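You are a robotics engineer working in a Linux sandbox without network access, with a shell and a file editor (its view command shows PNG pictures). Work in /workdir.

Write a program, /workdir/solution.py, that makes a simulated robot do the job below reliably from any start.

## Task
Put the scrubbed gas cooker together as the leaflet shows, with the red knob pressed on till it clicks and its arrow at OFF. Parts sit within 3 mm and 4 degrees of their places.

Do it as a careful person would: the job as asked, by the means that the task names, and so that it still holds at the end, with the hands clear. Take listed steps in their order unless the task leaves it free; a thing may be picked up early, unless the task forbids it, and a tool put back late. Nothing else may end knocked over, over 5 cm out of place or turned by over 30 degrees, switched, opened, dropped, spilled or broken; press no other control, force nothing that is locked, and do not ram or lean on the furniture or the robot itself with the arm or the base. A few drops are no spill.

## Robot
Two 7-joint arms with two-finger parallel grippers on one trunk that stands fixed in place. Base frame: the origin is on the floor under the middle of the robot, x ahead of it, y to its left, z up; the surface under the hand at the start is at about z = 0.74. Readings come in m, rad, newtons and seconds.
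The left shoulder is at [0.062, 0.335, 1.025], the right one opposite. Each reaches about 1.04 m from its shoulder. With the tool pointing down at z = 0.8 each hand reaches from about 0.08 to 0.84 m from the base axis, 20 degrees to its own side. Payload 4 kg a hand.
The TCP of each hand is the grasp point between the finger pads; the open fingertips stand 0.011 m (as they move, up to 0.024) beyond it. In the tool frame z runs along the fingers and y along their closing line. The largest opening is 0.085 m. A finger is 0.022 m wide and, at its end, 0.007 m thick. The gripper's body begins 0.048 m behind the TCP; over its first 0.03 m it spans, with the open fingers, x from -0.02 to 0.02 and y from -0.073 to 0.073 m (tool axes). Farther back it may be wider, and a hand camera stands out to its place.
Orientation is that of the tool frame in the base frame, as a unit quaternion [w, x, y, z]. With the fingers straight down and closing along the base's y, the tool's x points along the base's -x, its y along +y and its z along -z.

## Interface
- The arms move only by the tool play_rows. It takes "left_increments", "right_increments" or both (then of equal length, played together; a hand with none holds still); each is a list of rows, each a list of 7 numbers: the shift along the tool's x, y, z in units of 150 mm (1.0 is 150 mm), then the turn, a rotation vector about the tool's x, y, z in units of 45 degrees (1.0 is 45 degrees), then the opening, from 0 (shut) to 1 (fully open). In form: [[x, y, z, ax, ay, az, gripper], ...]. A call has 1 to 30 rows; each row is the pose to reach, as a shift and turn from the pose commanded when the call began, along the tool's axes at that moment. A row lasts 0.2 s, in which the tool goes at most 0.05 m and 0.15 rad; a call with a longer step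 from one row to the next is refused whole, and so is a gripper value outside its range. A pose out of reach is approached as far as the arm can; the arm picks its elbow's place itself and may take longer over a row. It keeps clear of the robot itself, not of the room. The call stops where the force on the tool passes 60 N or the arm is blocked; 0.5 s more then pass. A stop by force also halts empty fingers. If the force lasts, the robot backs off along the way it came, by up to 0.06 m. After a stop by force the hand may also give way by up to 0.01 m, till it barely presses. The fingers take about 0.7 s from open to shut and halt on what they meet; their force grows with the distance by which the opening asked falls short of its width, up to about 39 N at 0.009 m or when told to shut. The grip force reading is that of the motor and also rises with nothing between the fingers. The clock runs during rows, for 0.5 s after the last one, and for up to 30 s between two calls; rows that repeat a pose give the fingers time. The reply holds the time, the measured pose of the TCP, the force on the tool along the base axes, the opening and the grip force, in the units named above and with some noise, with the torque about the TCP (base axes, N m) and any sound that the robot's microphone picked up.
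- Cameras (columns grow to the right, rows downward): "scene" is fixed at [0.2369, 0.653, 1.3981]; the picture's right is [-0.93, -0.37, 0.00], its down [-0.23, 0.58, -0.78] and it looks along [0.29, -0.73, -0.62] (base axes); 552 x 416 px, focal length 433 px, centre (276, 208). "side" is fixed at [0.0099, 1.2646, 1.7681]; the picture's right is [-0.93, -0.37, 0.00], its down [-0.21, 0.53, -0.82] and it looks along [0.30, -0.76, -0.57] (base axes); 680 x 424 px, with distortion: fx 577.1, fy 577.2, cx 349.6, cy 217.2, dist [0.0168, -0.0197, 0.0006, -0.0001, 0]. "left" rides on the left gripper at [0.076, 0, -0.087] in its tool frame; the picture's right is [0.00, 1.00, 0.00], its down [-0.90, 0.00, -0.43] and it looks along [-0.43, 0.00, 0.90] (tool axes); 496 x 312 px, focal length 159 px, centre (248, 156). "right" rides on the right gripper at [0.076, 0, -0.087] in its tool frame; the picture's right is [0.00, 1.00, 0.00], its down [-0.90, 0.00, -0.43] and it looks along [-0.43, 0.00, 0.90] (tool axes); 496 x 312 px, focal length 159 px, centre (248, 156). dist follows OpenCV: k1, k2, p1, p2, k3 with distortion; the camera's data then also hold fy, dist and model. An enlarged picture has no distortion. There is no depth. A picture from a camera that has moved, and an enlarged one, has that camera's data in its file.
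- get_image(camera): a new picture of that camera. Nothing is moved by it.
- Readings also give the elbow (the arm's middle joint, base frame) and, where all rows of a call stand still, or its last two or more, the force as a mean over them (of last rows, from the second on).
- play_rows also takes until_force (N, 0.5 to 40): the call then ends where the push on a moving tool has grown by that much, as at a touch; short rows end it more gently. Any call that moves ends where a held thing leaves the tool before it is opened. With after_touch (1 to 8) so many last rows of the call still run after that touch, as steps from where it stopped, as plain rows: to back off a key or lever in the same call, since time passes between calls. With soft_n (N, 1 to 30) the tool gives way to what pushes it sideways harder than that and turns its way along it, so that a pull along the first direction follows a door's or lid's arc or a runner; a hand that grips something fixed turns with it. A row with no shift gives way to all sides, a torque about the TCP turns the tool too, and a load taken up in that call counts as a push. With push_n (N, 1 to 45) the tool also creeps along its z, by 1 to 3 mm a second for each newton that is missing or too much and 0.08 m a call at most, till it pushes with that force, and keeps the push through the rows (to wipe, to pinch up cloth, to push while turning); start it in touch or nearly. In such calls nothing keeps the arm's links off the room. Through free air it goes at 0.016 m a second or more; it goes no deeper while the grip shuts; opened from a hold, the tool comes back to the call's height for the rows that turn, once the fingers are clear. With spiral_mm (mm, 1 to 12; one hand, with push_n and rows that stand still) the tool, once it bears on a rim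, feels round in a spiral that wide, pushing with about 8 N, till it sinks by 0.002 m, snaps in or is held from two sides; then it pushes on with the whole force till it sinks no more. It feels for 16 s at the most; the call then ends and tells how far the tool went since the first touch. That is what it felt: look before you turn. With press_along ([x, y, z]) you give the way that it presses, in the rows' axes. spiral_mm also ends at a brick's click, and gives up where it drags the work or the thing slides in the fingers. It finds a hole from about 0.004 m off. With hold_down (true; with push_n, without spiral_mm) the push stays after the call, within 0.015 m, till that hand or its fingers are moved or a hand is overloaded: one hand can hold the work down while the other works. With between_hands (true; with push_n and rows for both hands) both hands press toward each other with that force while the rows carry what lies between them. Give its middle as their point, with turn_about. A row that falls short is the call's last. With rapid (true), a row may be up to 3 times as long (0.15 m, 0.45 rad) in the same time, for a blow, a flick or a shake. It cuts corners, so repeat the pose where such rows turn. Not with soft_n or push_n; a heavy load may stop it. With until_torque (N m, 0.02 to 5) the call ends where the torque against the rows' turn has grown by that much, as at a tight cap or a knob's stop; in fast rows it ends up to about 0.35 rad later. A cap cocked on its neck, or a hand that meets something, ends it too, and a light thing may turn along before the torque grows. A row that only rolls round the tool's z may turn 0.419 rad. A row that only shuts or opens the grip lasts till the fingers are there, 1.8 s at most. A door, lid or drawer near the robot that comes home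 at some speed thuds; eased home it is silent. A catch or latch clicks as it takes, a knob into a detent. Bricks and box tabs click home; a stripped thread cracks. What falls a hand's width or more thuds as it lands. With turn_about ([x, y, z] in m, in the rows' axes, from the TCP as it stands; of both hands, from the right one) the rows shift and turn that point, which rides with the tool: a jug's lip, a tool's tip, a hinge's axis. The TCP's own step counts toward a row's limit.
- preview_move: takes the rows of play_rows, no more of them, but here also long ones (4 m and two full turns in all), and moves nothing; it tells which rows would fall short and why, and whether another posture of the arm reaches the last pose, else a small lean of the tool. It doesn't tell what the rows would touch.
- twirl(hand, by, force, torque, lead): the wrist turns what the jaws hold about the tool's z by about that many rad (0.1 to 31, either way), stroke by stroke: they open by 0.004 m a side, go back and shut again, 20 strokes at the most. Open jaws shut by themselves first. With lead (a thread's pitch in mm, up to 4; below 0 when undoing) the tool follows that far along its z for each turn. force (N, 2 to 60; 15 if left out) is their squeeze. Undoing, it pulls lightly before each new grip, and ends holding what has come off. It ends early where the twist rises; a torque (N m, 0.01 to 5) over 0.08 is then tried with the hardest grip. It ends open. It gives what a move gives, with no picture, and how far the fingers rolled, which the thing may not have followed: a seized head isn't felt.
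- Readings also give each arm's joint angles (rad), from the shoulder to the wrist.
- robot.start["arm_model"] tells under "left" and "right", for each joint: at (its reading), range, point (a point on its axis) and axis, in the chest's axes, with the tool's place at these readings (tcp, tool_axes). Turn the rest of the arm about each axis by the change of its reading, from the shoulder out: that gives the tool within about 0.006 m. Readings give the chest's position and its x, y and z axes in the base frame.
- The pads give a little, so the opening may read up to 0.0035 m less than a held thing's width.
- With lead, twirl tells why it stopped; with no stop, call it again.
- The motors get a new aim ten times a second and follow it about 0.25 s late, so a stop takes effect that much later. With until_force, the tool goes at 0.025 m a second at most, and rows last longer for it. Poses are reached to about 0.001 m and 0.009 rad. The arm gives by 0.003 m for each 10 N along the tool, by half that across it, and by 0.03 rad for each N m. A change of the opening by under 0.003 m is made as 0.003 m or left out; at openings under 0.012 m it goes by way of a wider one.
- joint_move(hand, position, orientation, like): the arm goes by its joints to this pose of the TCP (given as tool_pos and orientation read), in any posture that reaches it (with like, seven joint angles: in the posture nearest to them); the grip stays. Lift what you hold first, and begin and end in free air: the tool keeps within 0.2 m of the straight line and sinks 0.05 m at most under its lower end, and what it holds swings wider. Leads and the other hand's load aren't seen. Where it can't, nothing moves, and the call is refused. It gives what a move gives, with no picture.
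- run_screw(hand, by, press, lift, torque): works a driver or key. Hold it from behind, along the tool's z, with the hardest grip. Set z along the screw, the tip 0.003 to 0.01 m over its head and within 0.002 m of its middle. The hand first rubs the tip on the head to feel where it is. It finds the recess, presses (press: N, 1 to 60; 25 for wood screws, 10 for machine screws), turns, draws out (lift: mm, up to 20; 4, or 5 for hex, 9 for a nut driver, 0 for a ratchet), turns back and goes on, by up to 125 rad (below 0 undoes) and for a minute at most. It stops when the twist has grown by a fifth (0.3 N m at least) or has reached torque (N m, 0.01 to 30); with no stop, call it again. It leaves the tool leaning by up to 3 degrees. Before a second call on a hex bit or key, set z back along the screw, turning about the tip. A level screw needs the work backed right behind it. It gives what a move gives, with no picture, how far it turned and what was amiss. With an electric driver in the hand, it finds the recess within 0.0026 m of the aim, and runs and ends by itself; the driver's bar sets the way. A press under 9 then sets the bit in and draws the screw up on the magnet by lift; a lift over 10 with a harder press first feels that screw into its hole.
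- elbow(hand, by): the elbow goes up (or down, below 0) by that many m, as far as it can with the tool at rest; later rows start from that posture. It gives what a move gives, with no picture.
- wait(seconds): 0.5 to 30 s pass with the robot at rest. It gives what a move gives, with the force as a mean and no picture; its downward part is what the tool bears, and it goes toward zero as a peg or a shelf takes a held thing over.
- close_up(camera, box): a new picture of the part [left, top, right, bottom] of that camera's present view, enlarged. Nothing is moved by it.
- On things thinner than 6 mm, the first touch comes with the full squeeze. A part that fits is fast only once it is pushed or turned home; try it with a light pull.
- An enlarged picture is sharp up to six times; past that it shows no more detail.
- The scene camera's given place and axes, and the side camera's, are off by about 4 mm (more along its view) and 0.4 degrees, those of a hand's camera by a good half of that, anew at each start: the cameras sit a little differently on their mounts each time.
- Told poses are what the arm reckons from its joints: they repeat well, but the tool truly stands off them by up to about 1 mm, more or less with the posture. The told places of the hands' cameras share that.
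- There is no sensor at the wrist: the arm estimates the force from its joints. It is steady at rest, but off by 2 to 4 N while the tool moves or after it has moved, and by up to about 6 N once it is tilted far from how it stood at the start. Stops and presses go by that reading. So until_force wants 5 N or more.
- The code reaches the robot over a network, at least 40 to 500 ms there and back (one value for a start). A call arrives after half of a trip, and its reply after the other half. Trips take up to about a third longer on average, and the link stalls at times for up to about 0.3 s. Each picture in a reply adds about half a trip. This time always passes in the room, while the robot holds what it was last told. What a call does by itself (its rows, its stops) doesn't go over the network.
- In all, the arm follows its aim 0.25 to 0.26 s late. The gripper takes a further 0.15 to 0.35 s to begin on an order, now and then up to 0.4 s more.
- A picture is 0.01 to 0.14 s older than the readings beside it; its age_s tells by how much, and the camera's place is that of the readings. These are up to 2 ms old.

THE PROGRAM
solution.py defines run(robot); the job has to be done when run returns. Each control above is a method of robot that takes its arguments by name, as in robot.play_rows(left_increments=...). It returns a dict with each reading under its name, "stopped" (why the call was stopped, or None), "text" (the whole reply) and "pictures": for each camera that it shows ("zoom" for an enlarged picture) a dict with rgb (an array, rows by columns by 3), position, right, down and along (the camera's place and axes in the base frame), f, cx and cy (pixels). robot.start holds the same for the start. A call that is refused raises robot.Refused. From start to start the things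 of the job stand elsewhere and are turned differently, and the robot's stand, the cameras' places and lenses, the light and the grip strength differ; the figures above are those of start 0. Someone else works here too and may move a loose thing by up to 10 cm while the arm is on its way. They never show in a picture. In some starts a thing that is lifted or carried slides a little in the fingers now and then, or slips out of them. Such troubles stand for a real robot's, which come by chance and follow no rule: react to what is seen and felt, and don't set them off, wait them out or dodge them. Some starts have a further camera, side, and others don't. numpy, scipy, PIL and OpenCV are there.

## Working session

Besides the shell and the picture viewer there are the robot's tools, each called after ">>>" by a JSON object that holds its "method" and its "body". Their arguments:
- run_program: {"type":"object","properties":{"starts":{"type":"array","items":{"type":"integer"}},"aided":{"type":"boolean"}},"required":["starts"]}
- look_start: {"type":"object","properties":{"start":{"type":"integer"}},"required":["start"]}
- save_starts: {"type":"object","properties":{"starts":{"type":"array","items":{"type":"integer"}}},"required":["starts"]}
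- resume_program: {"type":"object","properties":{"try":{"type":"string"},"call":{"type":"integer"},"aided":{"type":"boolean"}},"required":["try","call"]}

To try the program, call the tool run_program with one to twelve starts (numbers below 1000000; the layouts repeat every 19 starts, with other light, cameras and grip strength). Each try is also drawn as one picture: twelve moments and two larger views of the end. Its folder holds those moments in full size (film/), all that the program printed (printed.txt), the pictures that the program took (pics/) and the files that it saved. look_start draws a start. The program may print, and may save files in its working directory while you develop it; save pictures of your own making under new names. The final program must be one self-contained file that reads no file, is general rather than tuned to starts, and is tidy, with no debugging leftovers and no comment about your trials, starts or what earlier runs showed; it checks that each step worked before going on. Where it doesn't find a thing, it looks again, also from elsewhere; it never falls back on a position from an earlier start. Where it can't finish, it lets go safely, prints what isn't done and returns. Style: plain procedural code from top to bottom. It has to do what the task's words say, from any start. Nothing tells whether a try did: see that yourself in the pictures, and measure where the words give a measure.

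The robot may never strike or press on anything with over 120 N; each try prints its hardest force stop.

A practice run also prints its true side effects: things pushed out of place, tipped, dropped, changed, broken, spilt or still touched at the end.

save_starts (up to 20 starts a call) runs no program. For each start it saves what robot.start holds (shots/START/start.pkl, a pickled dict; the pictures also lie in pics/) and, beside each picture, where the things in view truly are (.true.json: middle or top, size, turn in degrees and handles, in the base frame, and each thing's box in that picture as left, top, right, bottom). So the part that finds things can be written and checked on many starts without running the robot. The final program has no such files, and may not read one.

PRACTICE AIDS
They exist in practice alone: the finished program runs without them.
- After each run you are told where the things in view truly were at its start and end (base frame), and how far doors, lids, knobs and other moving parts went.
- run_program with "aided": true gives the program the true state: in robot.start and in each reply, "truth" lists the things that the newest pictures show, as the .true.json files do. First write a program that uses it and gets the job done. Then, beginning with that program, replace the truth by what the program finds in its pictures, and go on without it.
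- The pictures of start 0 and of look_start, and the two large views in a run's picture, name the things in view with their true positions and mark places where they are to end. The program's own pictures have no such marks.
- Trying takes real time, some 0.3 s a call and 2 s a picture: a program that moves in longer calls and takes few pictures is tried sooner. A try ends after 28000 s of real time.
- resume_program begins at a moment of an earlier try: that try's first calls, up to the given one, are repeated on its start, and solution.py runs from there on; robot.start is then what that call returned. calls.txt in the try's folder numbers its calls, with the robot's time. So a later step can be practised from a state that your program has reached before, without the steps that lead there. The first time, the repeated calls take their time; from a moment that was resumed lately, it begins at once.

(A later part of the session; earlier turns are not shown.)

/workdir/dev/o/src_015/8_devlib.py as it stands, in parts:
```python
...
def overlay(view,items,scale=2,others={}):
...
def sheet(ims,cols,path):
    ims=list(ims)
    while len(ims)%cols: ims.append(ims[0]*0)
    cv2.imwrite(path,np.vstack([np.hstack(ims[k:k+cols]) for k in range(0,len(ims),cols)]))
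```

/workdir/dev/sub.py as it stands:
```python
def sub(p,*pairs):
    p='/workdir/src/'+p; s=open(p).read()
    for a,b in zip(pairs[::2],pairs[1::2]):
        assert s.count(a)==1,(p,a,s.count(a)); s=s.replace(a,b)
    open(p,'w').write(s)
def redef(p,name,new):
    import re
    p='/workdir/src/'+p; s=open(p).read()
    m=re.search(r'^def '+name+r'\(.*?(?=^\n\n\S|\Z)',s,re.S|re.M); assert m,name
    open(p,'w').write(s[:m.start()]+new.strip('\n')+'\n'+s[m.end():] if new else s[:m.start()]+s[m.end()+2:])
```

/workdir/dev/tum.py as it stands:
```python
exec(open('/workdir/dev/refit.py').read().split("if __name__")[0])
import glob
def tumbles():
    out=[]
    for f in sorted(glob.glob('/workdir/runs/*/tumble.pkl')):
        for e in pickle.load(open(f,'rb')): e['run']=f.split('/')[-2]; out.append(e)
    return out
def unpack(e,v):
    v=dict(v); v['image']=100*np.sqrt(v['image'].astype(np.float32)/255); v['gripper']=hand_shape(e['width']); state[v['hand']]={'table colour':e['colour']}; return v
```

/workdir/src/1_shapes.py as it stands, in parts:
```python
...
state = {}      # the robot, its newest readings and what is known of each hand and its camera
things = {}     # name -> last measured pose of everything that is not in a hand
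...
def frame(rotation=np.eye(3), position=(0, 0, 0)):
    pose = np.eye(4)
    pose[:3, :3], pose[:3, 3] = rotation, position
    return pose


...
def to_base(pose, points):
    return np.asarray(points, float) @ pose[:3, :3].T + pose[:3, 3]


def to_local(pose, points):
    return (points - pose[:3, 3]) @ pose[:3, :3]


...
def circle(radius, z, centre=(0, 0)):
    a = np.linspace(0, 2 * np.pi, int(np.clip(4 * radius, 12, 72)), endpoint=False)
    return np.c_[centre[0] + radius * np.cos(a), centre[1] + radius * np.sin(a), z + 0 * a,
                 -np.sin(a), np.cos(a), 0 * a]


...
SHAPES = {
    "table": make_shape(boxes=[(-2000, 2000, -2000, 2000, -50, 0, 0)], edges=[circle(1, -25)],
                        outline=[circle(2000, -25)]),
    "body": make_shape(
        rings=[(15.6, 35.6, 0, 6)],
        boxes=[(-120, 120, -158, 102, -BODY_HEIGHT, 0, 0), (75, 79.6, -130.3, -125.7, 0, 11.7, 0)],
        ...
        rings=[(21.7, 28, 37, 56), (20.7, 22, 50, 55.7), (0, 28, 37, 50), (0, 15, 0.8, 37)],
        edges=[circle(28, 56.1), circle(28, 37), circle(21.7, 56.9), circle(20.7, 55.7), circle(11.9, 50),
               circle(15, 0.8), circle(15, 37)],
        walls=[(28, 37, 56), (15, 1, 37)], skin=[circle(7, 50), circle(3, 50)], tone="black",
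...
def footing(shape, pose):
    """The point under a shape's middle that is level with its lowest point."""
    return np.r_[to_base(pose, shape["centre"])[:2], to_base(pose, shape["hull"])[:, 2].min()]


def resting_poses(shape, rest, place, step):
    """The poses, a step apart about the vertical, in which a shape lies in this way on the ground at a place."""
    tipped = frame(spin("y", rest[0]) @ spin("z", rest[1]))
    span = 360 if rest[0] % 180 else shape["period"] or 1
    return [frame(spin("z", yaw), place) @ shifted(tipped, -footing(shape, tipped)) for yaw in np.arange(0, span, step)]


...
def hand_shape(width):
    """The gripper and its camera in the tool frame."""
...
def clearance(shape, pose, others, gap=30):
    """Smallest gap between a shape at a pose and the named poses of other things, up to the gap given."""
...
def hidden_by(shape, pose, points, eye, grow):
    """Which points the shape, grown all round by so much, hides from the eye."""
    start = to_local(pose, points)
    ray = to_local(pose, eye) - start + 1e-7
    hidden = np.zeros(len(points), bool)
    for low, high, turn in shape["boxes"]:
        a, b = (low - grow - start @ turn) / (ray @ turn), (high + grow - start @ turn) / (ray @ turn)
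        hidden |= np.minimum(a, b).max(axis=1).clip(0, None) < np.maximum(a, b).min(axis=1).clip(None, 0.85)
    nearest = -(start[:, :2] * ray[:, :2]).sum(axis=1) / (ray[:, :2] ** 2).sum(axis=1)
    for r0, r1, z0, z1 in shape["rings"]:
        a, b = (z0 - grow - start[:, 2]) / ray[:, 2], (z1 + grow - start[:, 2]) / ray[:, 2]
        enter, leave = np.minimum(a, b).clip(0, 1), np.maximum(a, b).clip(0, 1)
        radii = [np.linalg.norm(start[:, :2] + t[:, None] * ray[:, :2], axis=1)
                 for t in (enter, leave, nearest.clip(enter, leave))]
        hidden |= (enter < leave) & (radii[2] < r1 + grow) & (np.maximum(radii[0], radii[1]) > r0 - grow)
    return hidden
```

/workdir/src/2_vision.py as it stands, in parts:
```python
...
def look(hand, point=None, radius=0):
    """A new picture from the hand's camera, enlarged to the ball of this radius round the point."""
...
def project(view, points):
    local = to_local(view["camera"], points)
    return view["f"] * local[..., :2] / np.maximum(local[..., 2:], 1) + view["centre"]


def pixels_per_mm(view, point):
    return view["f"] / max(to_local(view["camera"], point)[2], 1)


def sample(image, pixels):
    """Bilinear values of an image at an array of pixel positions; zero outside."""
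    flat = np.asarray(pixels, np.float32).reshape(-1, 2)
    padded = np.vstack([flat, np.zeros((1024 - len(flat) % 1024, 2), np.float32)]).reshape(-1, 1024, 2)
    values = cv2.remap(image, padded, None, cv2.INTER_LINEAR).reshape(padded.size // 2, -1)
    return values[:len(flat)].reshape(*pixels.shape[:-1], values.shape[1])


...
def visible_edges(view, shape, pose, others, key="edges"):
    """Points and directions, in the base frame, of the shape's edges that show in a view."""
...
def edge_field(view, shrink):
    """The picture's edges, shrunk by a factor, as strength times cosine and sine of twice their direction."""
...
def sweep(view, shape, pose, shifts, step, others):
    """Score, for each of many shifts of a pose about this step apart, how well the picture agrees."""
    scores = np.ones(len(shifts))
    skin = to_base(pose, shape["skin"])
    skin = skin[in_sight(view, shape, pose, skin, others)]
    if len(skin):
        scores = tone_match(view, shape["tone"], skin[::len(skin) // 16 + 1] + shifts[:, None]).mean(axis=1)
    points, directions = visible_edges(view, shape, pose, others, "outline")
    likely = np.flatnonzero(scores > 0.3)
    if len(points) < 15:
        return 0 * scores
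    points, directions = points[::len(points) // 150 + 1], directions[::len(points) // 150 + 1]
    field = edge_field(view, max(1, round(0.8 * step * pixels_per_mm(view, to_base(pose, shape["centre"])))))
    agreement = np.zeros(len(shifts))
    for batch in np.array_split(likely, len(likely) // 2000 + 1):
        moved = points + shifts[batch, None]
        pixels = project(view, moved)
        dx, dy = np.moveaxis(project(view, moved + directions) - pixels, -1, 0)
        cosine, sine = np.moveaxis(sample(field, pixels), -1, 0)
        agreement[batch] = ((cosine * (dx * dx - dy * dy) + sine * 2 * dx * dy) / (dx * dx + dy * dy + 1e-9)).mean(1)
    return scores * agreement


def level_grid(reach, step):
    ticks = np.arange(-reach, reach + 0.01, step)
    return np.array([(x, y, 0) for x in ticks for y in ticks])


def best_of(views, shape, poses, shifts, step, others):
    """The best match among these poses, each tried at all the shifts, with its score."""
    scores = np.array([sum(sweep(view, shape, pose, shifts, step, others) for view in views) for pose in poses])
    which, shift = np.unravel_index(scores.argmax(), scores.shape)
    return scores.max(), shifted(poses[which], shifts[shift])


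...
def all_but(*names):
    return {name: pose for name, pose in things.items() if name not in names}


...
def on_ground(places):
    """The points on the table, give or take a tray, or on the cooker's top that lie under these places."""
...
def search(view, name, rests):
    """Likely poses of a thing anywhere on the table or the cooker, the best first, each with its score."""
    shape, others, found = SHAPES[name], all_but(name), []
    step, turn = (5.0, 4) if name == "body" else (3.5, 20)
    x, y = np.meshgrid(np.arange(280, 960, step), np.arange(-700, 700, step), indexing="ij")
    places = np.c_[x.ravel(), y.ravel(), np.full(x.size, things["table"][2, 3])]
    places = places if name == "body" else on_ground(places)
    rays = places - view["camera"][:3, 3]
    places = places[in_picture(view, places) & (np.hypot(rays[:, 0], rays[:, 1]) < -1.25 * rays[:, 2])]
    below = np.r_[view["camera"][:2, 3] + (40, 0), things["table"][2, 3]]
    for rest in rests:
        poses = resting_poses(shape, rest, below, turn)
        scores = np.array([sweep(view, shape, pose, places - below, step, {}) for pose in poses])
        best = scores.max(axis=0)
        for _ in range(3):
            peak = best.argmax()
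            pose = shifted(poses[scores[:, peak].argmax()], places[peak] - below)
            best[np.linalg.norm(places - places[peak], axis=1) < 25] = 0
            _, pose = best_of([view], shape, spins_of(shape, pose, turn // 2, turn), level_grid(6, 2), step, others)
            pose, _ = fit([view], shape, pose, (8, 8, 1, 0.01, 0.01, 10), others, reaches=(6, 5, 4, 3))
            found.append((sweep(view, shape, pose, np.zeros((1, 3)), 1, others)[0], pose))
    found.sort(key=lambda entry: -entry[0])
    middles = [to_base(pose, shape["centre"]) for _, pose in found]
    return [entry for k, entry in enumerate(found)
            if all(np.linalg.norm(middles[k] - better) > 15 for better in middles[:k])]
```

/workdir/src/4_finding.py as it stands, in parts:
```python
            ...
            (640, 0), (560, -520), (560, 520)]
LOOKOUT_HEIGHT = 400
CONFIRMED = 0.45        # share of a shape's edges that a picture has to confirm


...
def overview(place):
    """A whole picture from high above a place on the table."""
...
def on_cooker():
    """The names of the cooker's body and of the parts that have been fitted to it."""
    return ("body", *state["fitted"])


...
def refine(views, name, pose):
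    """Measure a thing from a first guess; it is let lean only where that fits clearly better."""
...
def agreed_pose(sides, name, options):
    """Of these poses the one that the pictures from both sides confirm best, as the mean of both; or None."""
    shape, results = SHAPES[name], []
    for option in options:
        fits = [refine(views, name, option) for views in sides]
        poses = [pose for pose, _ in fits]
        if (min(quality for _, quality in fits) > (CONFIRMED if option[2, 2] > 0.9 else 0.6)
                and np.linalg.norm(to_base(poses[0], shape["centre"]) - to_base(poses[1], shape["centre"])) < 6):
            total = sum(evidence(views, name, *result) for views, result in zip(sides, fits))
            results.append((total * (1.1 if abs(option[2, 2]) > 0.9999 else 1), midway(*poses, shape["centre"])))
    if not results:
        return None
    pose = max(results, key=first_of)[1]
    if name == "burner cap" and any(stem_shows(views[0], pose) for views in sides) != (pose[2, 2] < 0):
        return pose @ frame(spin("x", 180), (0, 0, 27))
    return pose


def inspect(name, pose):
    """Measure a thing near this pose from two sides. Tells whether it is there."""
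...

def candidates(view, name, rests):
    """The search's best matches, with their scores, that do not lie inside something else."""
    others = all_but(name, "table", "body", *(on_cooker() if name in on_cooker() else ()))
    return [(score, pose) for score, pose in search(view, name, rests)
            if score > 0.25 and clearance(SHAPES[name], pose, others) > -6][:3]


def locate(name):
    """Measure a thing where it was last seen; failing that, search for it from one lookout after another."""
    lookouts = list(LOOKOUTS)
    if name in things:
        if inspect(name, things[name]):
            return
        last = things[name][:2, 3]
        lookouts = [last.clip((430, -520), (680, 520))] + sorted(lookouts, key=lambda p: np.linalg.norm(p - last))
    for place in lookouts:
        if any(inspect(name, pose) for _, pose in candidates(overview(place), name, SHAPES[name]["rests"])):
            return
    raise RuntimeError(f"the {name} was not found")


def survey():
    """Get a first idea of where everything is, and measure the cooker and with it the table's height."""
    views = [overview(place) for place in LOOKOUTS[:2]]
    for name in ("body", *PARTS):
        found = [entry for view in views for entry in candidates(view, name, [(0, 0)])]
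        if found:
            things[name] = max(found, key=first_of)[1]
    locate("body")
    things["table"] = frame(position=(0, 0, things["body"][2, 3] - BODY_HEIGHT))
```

View /workdir/dev/m.png

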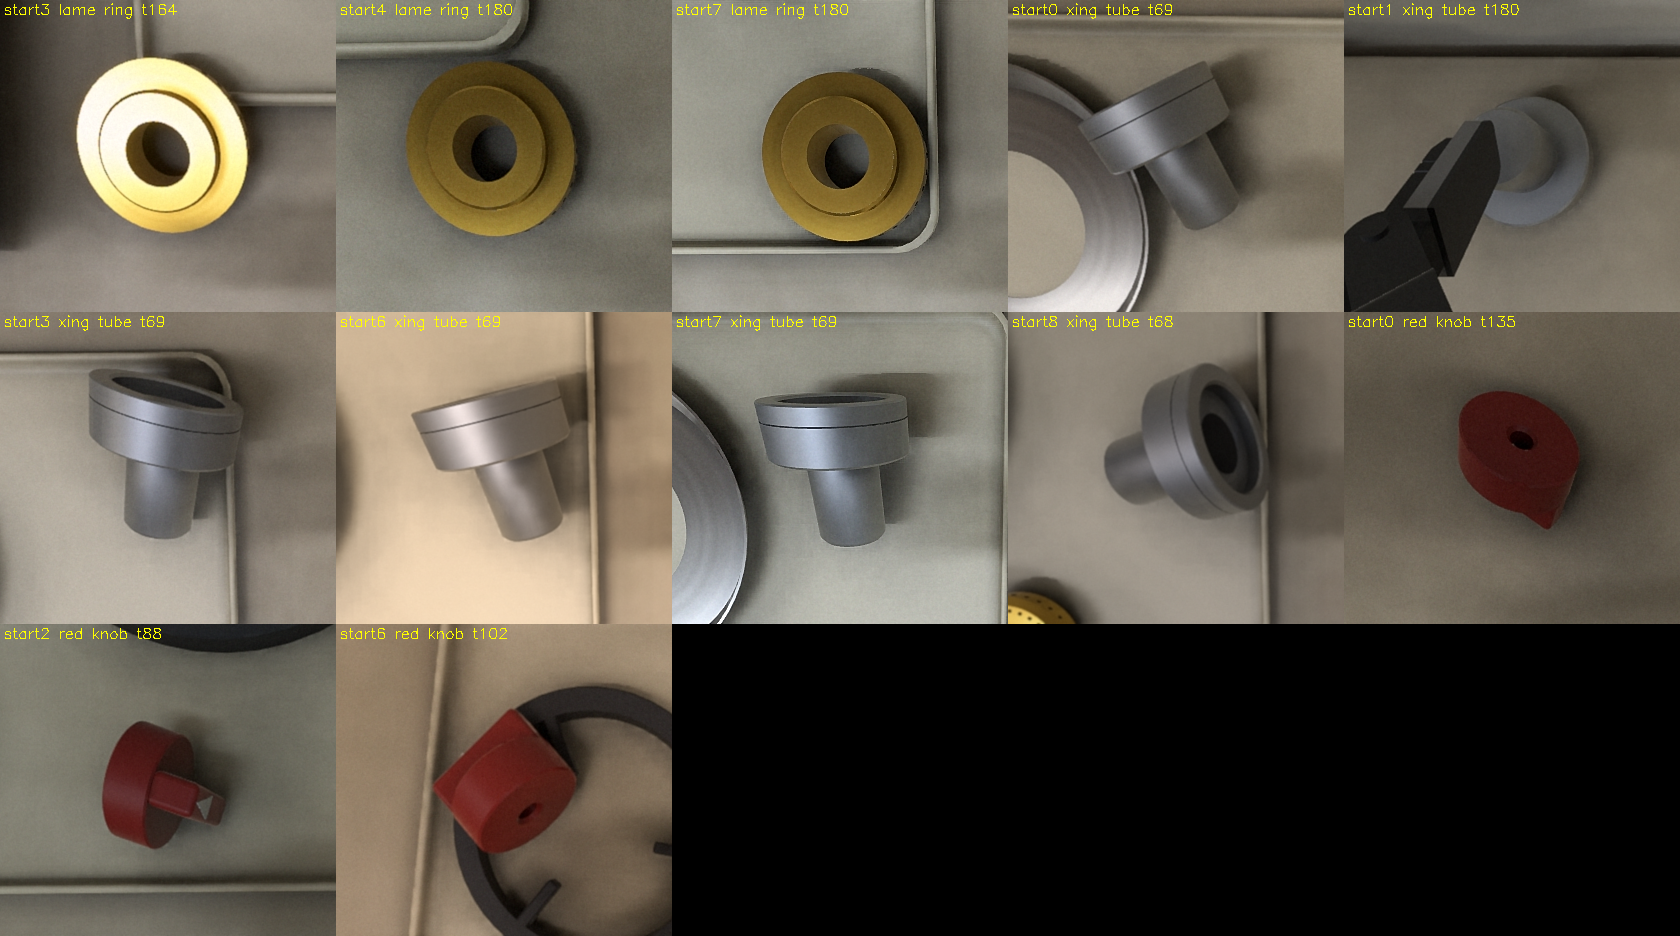

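```bash
sleep 75; cat /tmp/bash_jobs.1000/9e9cd5f825b1/stdout | tail -5; cat /tmp/bash_jobs.1000/9e9cd5f825b1/rc; cd /workdir; python3 - <<'E'
import cv2
im=cv2.imread('dev/m.png'); print(im.shape); cv2.imwrite('dev/m2.png',cv2.resize(im,None,fx=.85,fy=.85,interpolation=cv2.INTER_AREA))
E
```

```text
start8  red knob tt  0 cand 0.46/1/t179 -> [ 1.6 -0.4  0.5] tilt 0 q 0.98 0.90 5+18s
start8  pan ring tt  0 cand 0.65/2/t0 0.58/3/t20 -> [ 1.9  0.5 -0.3] tilt 0 q 0.95 0.97 9+1s
start8  rner cap tt  0 cand 0.78/1/t179 0.61/460/t47 0.28/187/t179 -> [-0.9  1.  -1.7] tilt 0 q 0.93 1.00 2+1s
start8  ame ring tt  0 cand 0.55/1/t0 -> [-0.8  1.8  0.3] tilt 0 q 0.82 0.87 0+11s
start8  ing tube tt 68 cand 0.55/1/t68 0.53/262/t69 0.53/117/t179 -> [-0.4  1.1  0.4] tilt 69 q 0.75 0.63 7+37s
0
(1248, 1680, 3)
```

View /workdir/dev/m2.png

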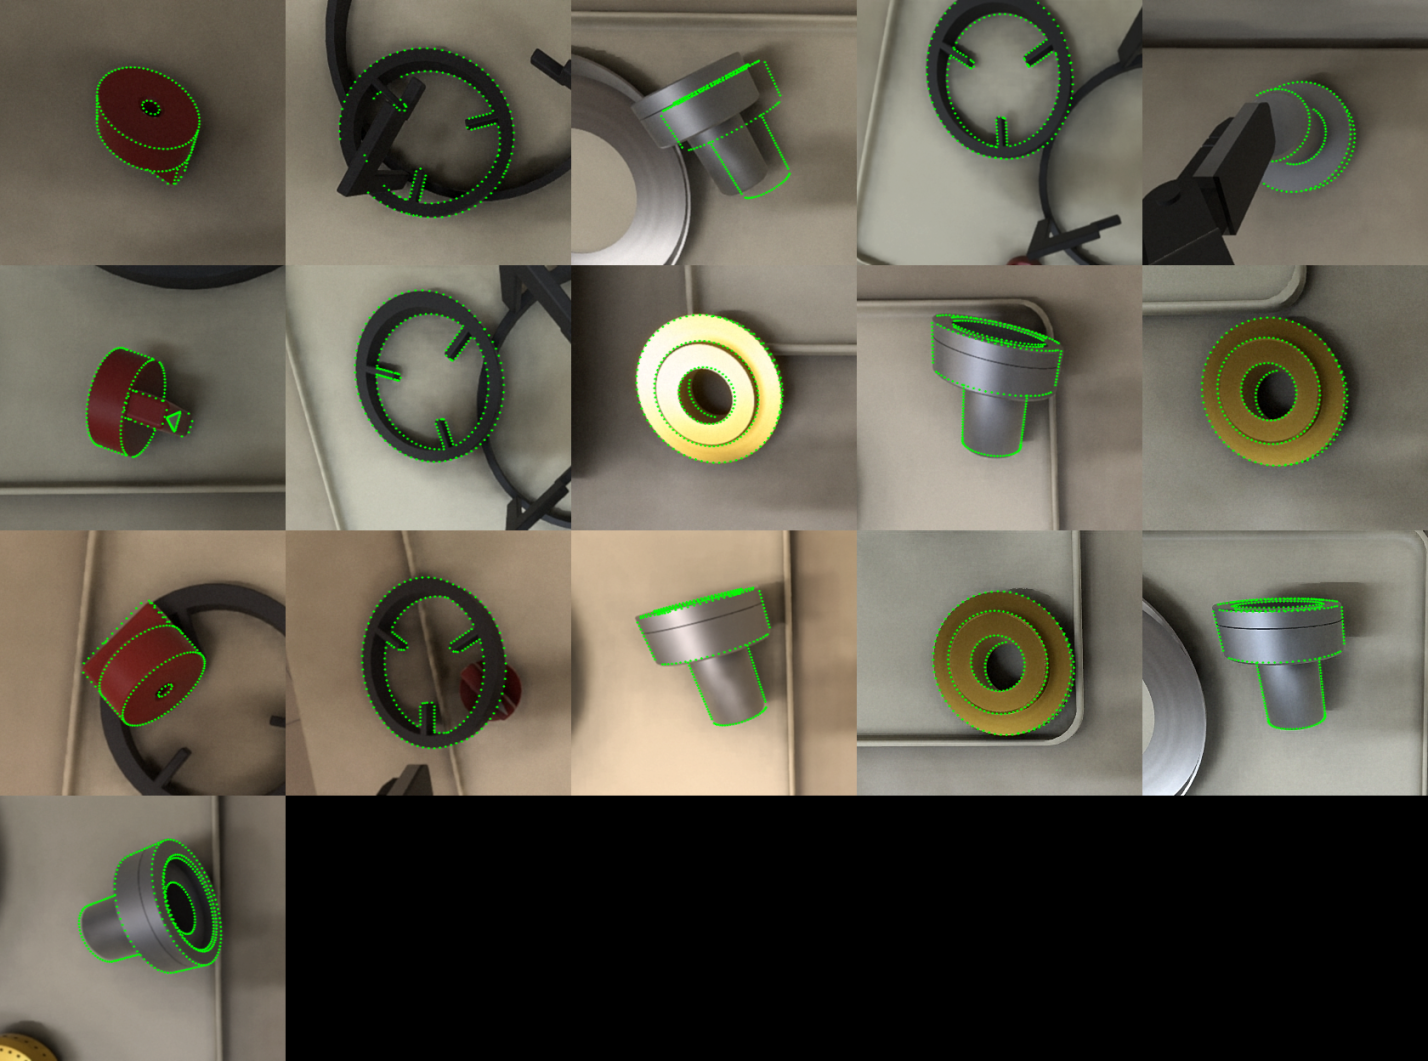

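```bash
cd /workdir && python3 - <<'E'
exec(open('/workdir/dev/sub.py').read())
sub('1_shapes.py','''    start = to_local(pose, points)
    ray = to_local(pose, eye) - start + 1e-7
    hidden = np.zeros(len(points), bool)
''','''    start = to_local(pose, points)
    ray = to_local(pose, eye) - start + 1e-7
    hidden = np.zeros(len(points), bool)
    share = (((shape["centre"] - start) * ray).sum(axis=1) / (ray ** 2).sum(axis=1)).clip(0, 1)
    if (np.linalg.norm(start + share[:, None] * ray - shape["centre"], axis=1) > shape["radius"] + grow + 3).all():
        return hidden
''')
E
cat > dev/t_tube.py <<'E'
exec(open('/workdir/dev/tum.py').read())
exec(compile(open('/workdir/src/4_finding.py').read(),'find','exec'))
state['fitted']=[]; ims=[]; name='mixing tube'; sh=SHAPES[name]; prof=[]
for e in tumbles():
    if e['name']!=name or not 60<e['truth']['tilt']<80: continue
    things.clear(); things.update(e['things']); c=1000*np.array(e['truth']['centre'])
    over=unpack(e,e['over']); sides=[[unpack(e,v)] for v in e['views']]
    g=best_of(sides[0]+sides[1],sh,resting_poses(sh,(69,0),on_ground(c[None])[0],6),level_grid(8,2),2,{})[1]
    p,q=refine(sides[0],name,g); print(e['run'],q,'true score in overview %.2f'%sweep(over,sh,p,np.zeros((1,3)),1,{})[0],'%.2f'%sweep(over,sh,p,np.zeros((1,3)),3.5,{})[0])
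    C=search(over,name,[(69,0)]); print([(round(s,2),int(np.linalg.norm(to_base(x,sh['centre'])-c)),len(visible_edges(over,sh,x,all_but(name))[0])) for s,x in C])
    ims.append(overlay(over,[(sh,p)]+[(sh,x) for s,x in C[:2]],1,all_but(name)))
    for vs in sides:
        p,q=refine(vs,name,g); v=vs[0]; eye=to_local(p,v['camera'][:3,3]); a=np.arctan2(eye[1],eye[0])+np.linspace(-.7,.7,30)
        z=np.arange(30,62,.25); P=np.stack([28*np.cos(a)[None]+0*z[:,None],28*np.sin(a)[None]+0*z[:,None],z[:,None]+0*a],-1)
        I=sample(v['image'],project(v,to_base(p,P))).mean((1,2)); d=np.abs(np.gradient(I)); 
        print('  q %.2f'%q,'dark line at',z[60:95][np.argmin(I[60:95]-np.convolve(I,np.ones(9)/9,'same')[60:95])],'edges',[z[k] for k in range(1,len(z)-1) if d[k]>=d[k-1] and d[k]>d[k+1] and d[k]>0.6])
sheet(ims,3,'dev/m.png')
E
OMP_NUM_THREADS=1 python3 dev/t_tube.py
```

```text
016_start0 0.6774477 true score in overview 0.26 0.26
[(np.float64(0.0), 328, 0), (np.float64(0.0), 361, 0), (np.float64(0.0), 301, 0)]
  q 0.68 dark line at 50.0 edges [np.float64(35.75), np.float64(36.5), np.float64(49.75), np.float64(50.25), np.float64(56.25), np.float64(56.75)]
  q 0.56 dark line at 50.0 edges [np.float64(36.5), np.float64(49.75), np.float64(50.5), np.float64(56.25), np.float64(58.5), np.float64(60.75)]
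016_start3 0.6648869 true score in overview 0.30 0.30
[(np.float64(0.33), 240, 343), (np.float64(0.0), 398, 0), (np.float64(0.0), 421, 0)]
  q 0.66 dark line at 50.0 edges [np.float64(36.5), np.float64(49.5), np.float64(50.25), np.float64(56.25), np.float64(58.25), np.float64(60.75), np.float64(61.25)]
  q 0.58 dark line at 50.25 edges [np.float64(36.75), np.float64(49.75), np.float64(50.5), np.float64(56.25), np.float64(57.0)]
016_start6 0.681248 true score in overview 0.46 0.46
[(np.float64(0.59), 394, 187), (np.float64(0.43), 332, 253), (np.float64(0.43), 16, 284)]
  q 0.68 dark line at 50.0 edges [np.float64(36.5), np.float64(49.5), np.float64(50.25), np.float64(56.25), np.float64(57.25)]
  q 0.61 dark line at 50.25 edges [np.float64(36.75), np.float64(49.75), np.float64(50.5), np.float64(56.25), np.float64(57.25), np.float64(58.25), np.float64(59.5)]
016_start7 0.8347881 true score in overview 0.28 0.28
[(np.float64(0.41), 324, 265), (np.float64(0.37), 239, 339), (np.float64(0.0), 380, 0)]
  q 0.83 dark line at 50.25 edges [np.float64(36.75), np.float64(50.0), np.float64(50.5), np.float64(56.25), np.float64(57.5), np.float64(58.25), np.float64(59.5), np.float64(61.25)]
  q 0.74 dark line at 50.25 edges [np.float64(36.75), np.float64(49.25), np.float64(50.0), np.float64(50.5), np.float64(56.25), np.float64(57.0), np.float64(57.5), np.float64(58.25), np.float64(59.5), np.float64(60.5)]
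016_start8 0.73732775 true score in overview 0.54 0.54
[(np.float64(0.55), 2, 378), (np.float64(0.53), 262, 213), (np.float64(0.0), 295, 0)]
  q 0.74 dark line at 49.5 edges [np.float64(49.25), np.float64(50.0), np.float64(55.75), np.float64(60.5)]
  q 0.64 dark line at 49.75 edges [np.float64(35.25), np.float64(49.25), np.float64(50.0), np.float64(56.0)]
```

View /workdir/dev/m.png

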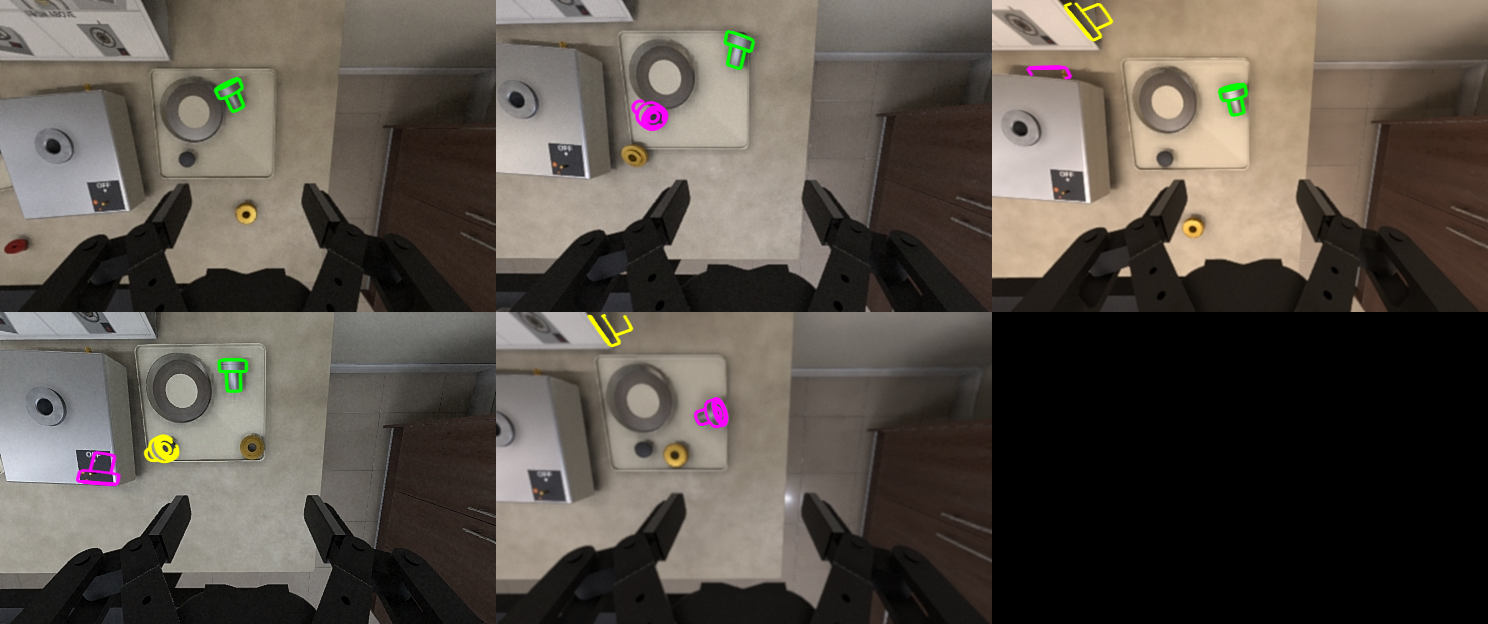

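```bash
cd /workdir && python3 - <<'E'
exec(open('/workdir/dev/sub.py').read())
sub('1_shapes.py','''circle(28, 56.1), circle(28, 37), circle(21.7, 56.9), circle(20.7, 55.7), circle(11.9, 50),
               circle(15, 0.8), circle(15, 37)],''','''circle(28, 56.1), circle(28, 36.7), circle(21.7, 56.9), circle(20.7, 55.7), circle(11.9, 50),
               circle(28, 50.3), circle(15, 0.8), circle(15, 37)],''')
sub('2_vision.py','''    points, directions = points[::len(points) // 150 + 1], directions[::len(points) // 150 + 1]
    field = edge_field(view, max(1, round(0.8 * step * pixels_per_mm(view, to_base(pose, shape["centre"])))))
''','''    scale = pixels_per_mm(view, to_base(pose, shape["centre"]))
    apart = np.sort(np.unique((project(view, points) // (2 * scale)) @ (1, 1e4), return_index=True)[1])
    points, directions = (rows[apart[::len(apart) // 150 + 1]] for rows in (points, directions))
    field = edge_field(view, max(1, round(0.8 * step * scale)))
''',
'''    x, y = np.meshgrid(np.arange(280, 960, step)''','''    x, y = np.meshgrid(np.arange(280, 920, step)''',
'''    below = np.r_[view["camera"][:2, 3] + (40, 0), things["table"][2, 3]]
    for rest in rests:
        poses = resting_poses(shape, rest, below, turn)
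        scores = np.array([sweep(view, shape, pose, places - below, step, {}) for pose in poses])
''','''    bare = {**view, "gripper": hand_shape(0), "tool": frame()}
    for rest in rests if len(places) else ():
        middle = places.mean(axis=0)
        poses = resting_poses(shape, rest, middle, turn)
        scores = np.array([sweep(bare, shape, pose, places - middle, step, {}) for pose in poses])
''',
'''places[peak] - below)''','''places[peak] - middle)''')
sub('4_finding.py','(CONFIRMED if option[2, 2] > 0.9 else 0.6)','CONFIRMED')
redef('4_finding.py','candidates','''
def candidates(views, name, rests):
    """The search's best matches that do not lie inside something else."""
    shape, poses = SHAPES[name], []
    others = all_but(name, "table", "body", *(on_cooker() if name in on_cooker() else ()))
    for score, pose in sorted((entry for view in views for entry in search(view, name, rests)), key=first_of)[::-1]:
        if score > 0.25 and clearance(shape, pose, others) > -6 and all(
                np.linalg.norm(footing(shape, pose) - footing(shape, better)) > 15 for better in poses):
            poses.append(pose)
    return poses[:3]
''')
sub('2_vision.py','''    found.sort(key=lambda entry: -entry[0])
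    middles = [to_base(pose, shape["centre"]) for _, pose in found]
    return [entry for k, entry in enumerate(found)
            if all(np.linalg.norm(middles[k] - better) > 15 for better in middles[:k])]
''','''    return found
''','''on the table or the cooker, the best first, each with its score''','''on the table or the cooker, each with its score''')
sub('4_finding.py','''        if any(inspect(name, pose) for _, pose in candidates(overview(place), name, SHAPES[name]["rests"])):
''','''        views = [overview(place)]
        if SHAPES[name]["radius"] < 60:
            views = [look(views[0]["hand"], point, 130) for point in on_ground(np.add(place, TILES))]
        if any(inspect(name, pose) for pose in candidates(views, name, SHAPES[name]["rests"])):
''','''        found = [entry for view in views for entry in candidates(view, name, [(0, 0)])]
        if found:
            things[name] = max(found, key=first_of)[1]
''','''        for pose in candidates(views, name, [(0, 0)])[:1]:
            things[name] = pose
''','''LOOKOUT_HEIGHT = 400
''','''LOOKOUT_HEIGHT = 400
TILES = [(-30, -130), (-30, 130), (140, -130), (140, 130)]      # round a lookout, the enlarged pictures' middles
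''')
E
sed -i 's/C=candidates(over,name,sh\[.rests.\])/C=[(0,p) for p in candidates([over],name,sh["rests"])]/' dev/t_tum.py; OMP_NUM_THREADS=1 python3 dev/t_tum.py tube; cat dev/t_search.py | head -30
```

```text
start0  ing tube tt 69 cand 0.00/293/t179 0.00/171/t179 0.00/178/t69 -> [-0.1  1.9 -1.4] tilt 69 q 0.71 0.63 6+23s
start1  ing tube tt180 cand 0.00/378/t179 0.00/361/t90 0.00/447/t0 -> [ 0.9  2.  -1.4] tilt 177 q 0.55 0.52 8+19s
start3  ing tube tt 69 cand 0.00/326/t179 0.00/336/t69 0.00/384/t0 -> [-0.5  0.4 -0.2] tilt 69 q 0.70 0.63 8+21s
start4  ing tube tt  0 cand 0.00/1/t0 0.00/155/t179 0.00/170/t68 -> [-0.3 -1.3  0.6] tilt 0 q 0.84 0.80 9+12s
start6  ing tube tt 69 cand 0.00/345/t179 0.00/394/t69 0.00/325/t179 -> [-0.7 -0.9 -1.2] tilt 69 q 0.75 0.65 6+19s
start7  ing tube tt 69 cand 0.00/157/t179 0.00/20/t90 0.00/217/t179 -> [-1.3 -0.3  0.5] tilt 69 q 0.87 0.80 8+15s
start8  ing tube tt 68 cand 0.00/117/t179 0.00/1/t68 0.00/154/t0 -> [-0.4  1.3  0.1] tilt 69 q 0.77 0.68 6+23s
exec(open('/workdir/dev/lib.py').read())
np.set_printoptions(precision=2,suppress=True,linewidth=200)
ims=[]
for s in [3,6,11,16,17]:
    st,out=pickle.load(open(f'/workdir/runs/008_start{s}/survey.pkl','rb'))
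    state.update(robot=types.SimpleNamespace(start=st),reading=st); things.clear(); things['table']=frame(position=(0,0,740))
    for h in HANDS: get_ready(h)
    views=[];truth=[]
    for h,pic,tr,rd in out[1::2]:
        state['reading']=rd
        v=make_view(h,pic); sh=fingertip_shape(width_of(h))
        F,q=fit([v],sh,v['tool'],(2.5,2.5,2.5,.2,.2,.2),{},axes=v['tool'][:3,:3],reaches=(5,4,3,2,1,.7,.5,.5))
        D=np.linalg.inv(v['tool'])@F
        print(s,h,D[:3,3],Rotation.from_matrix(D[:3,:3]).as_rotvec(degrees=True),round(q,2))
        state[h]['mount']=np.linalg.inv(F)@v['camera']
        ims.append(overlay(v,[(sh,F)],1))
    for h,pic,tr,rd in out[0::2]:
        state['reading']=rd
        v=make_view(h,pic); views.append(v); truth+=tr
        pts=level_grid(150,10)+(520,SIDE[h]*300,740)
        state[h]['table colour']=np.median(sample(v['image'],project(v,pts)),axis=0)
    for n in TN:
        t=time.time(); r=search(views,n); T=true_pose(truth,n)
        if n=='body': things[n]=r[0][1]
        print('  ',n,'%.1fs'%(time.time()-t),[round(float(a),2) for a,_ in r[:3]],r[0][1][:3,3]-T[:3,3],round(wrap(yaw_of(r[0][1])-yaw_of(T),SHAPES[n]['period'] or 1e-9),1))
sheet(ims,3,'/workdir/dev/m.png')
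```

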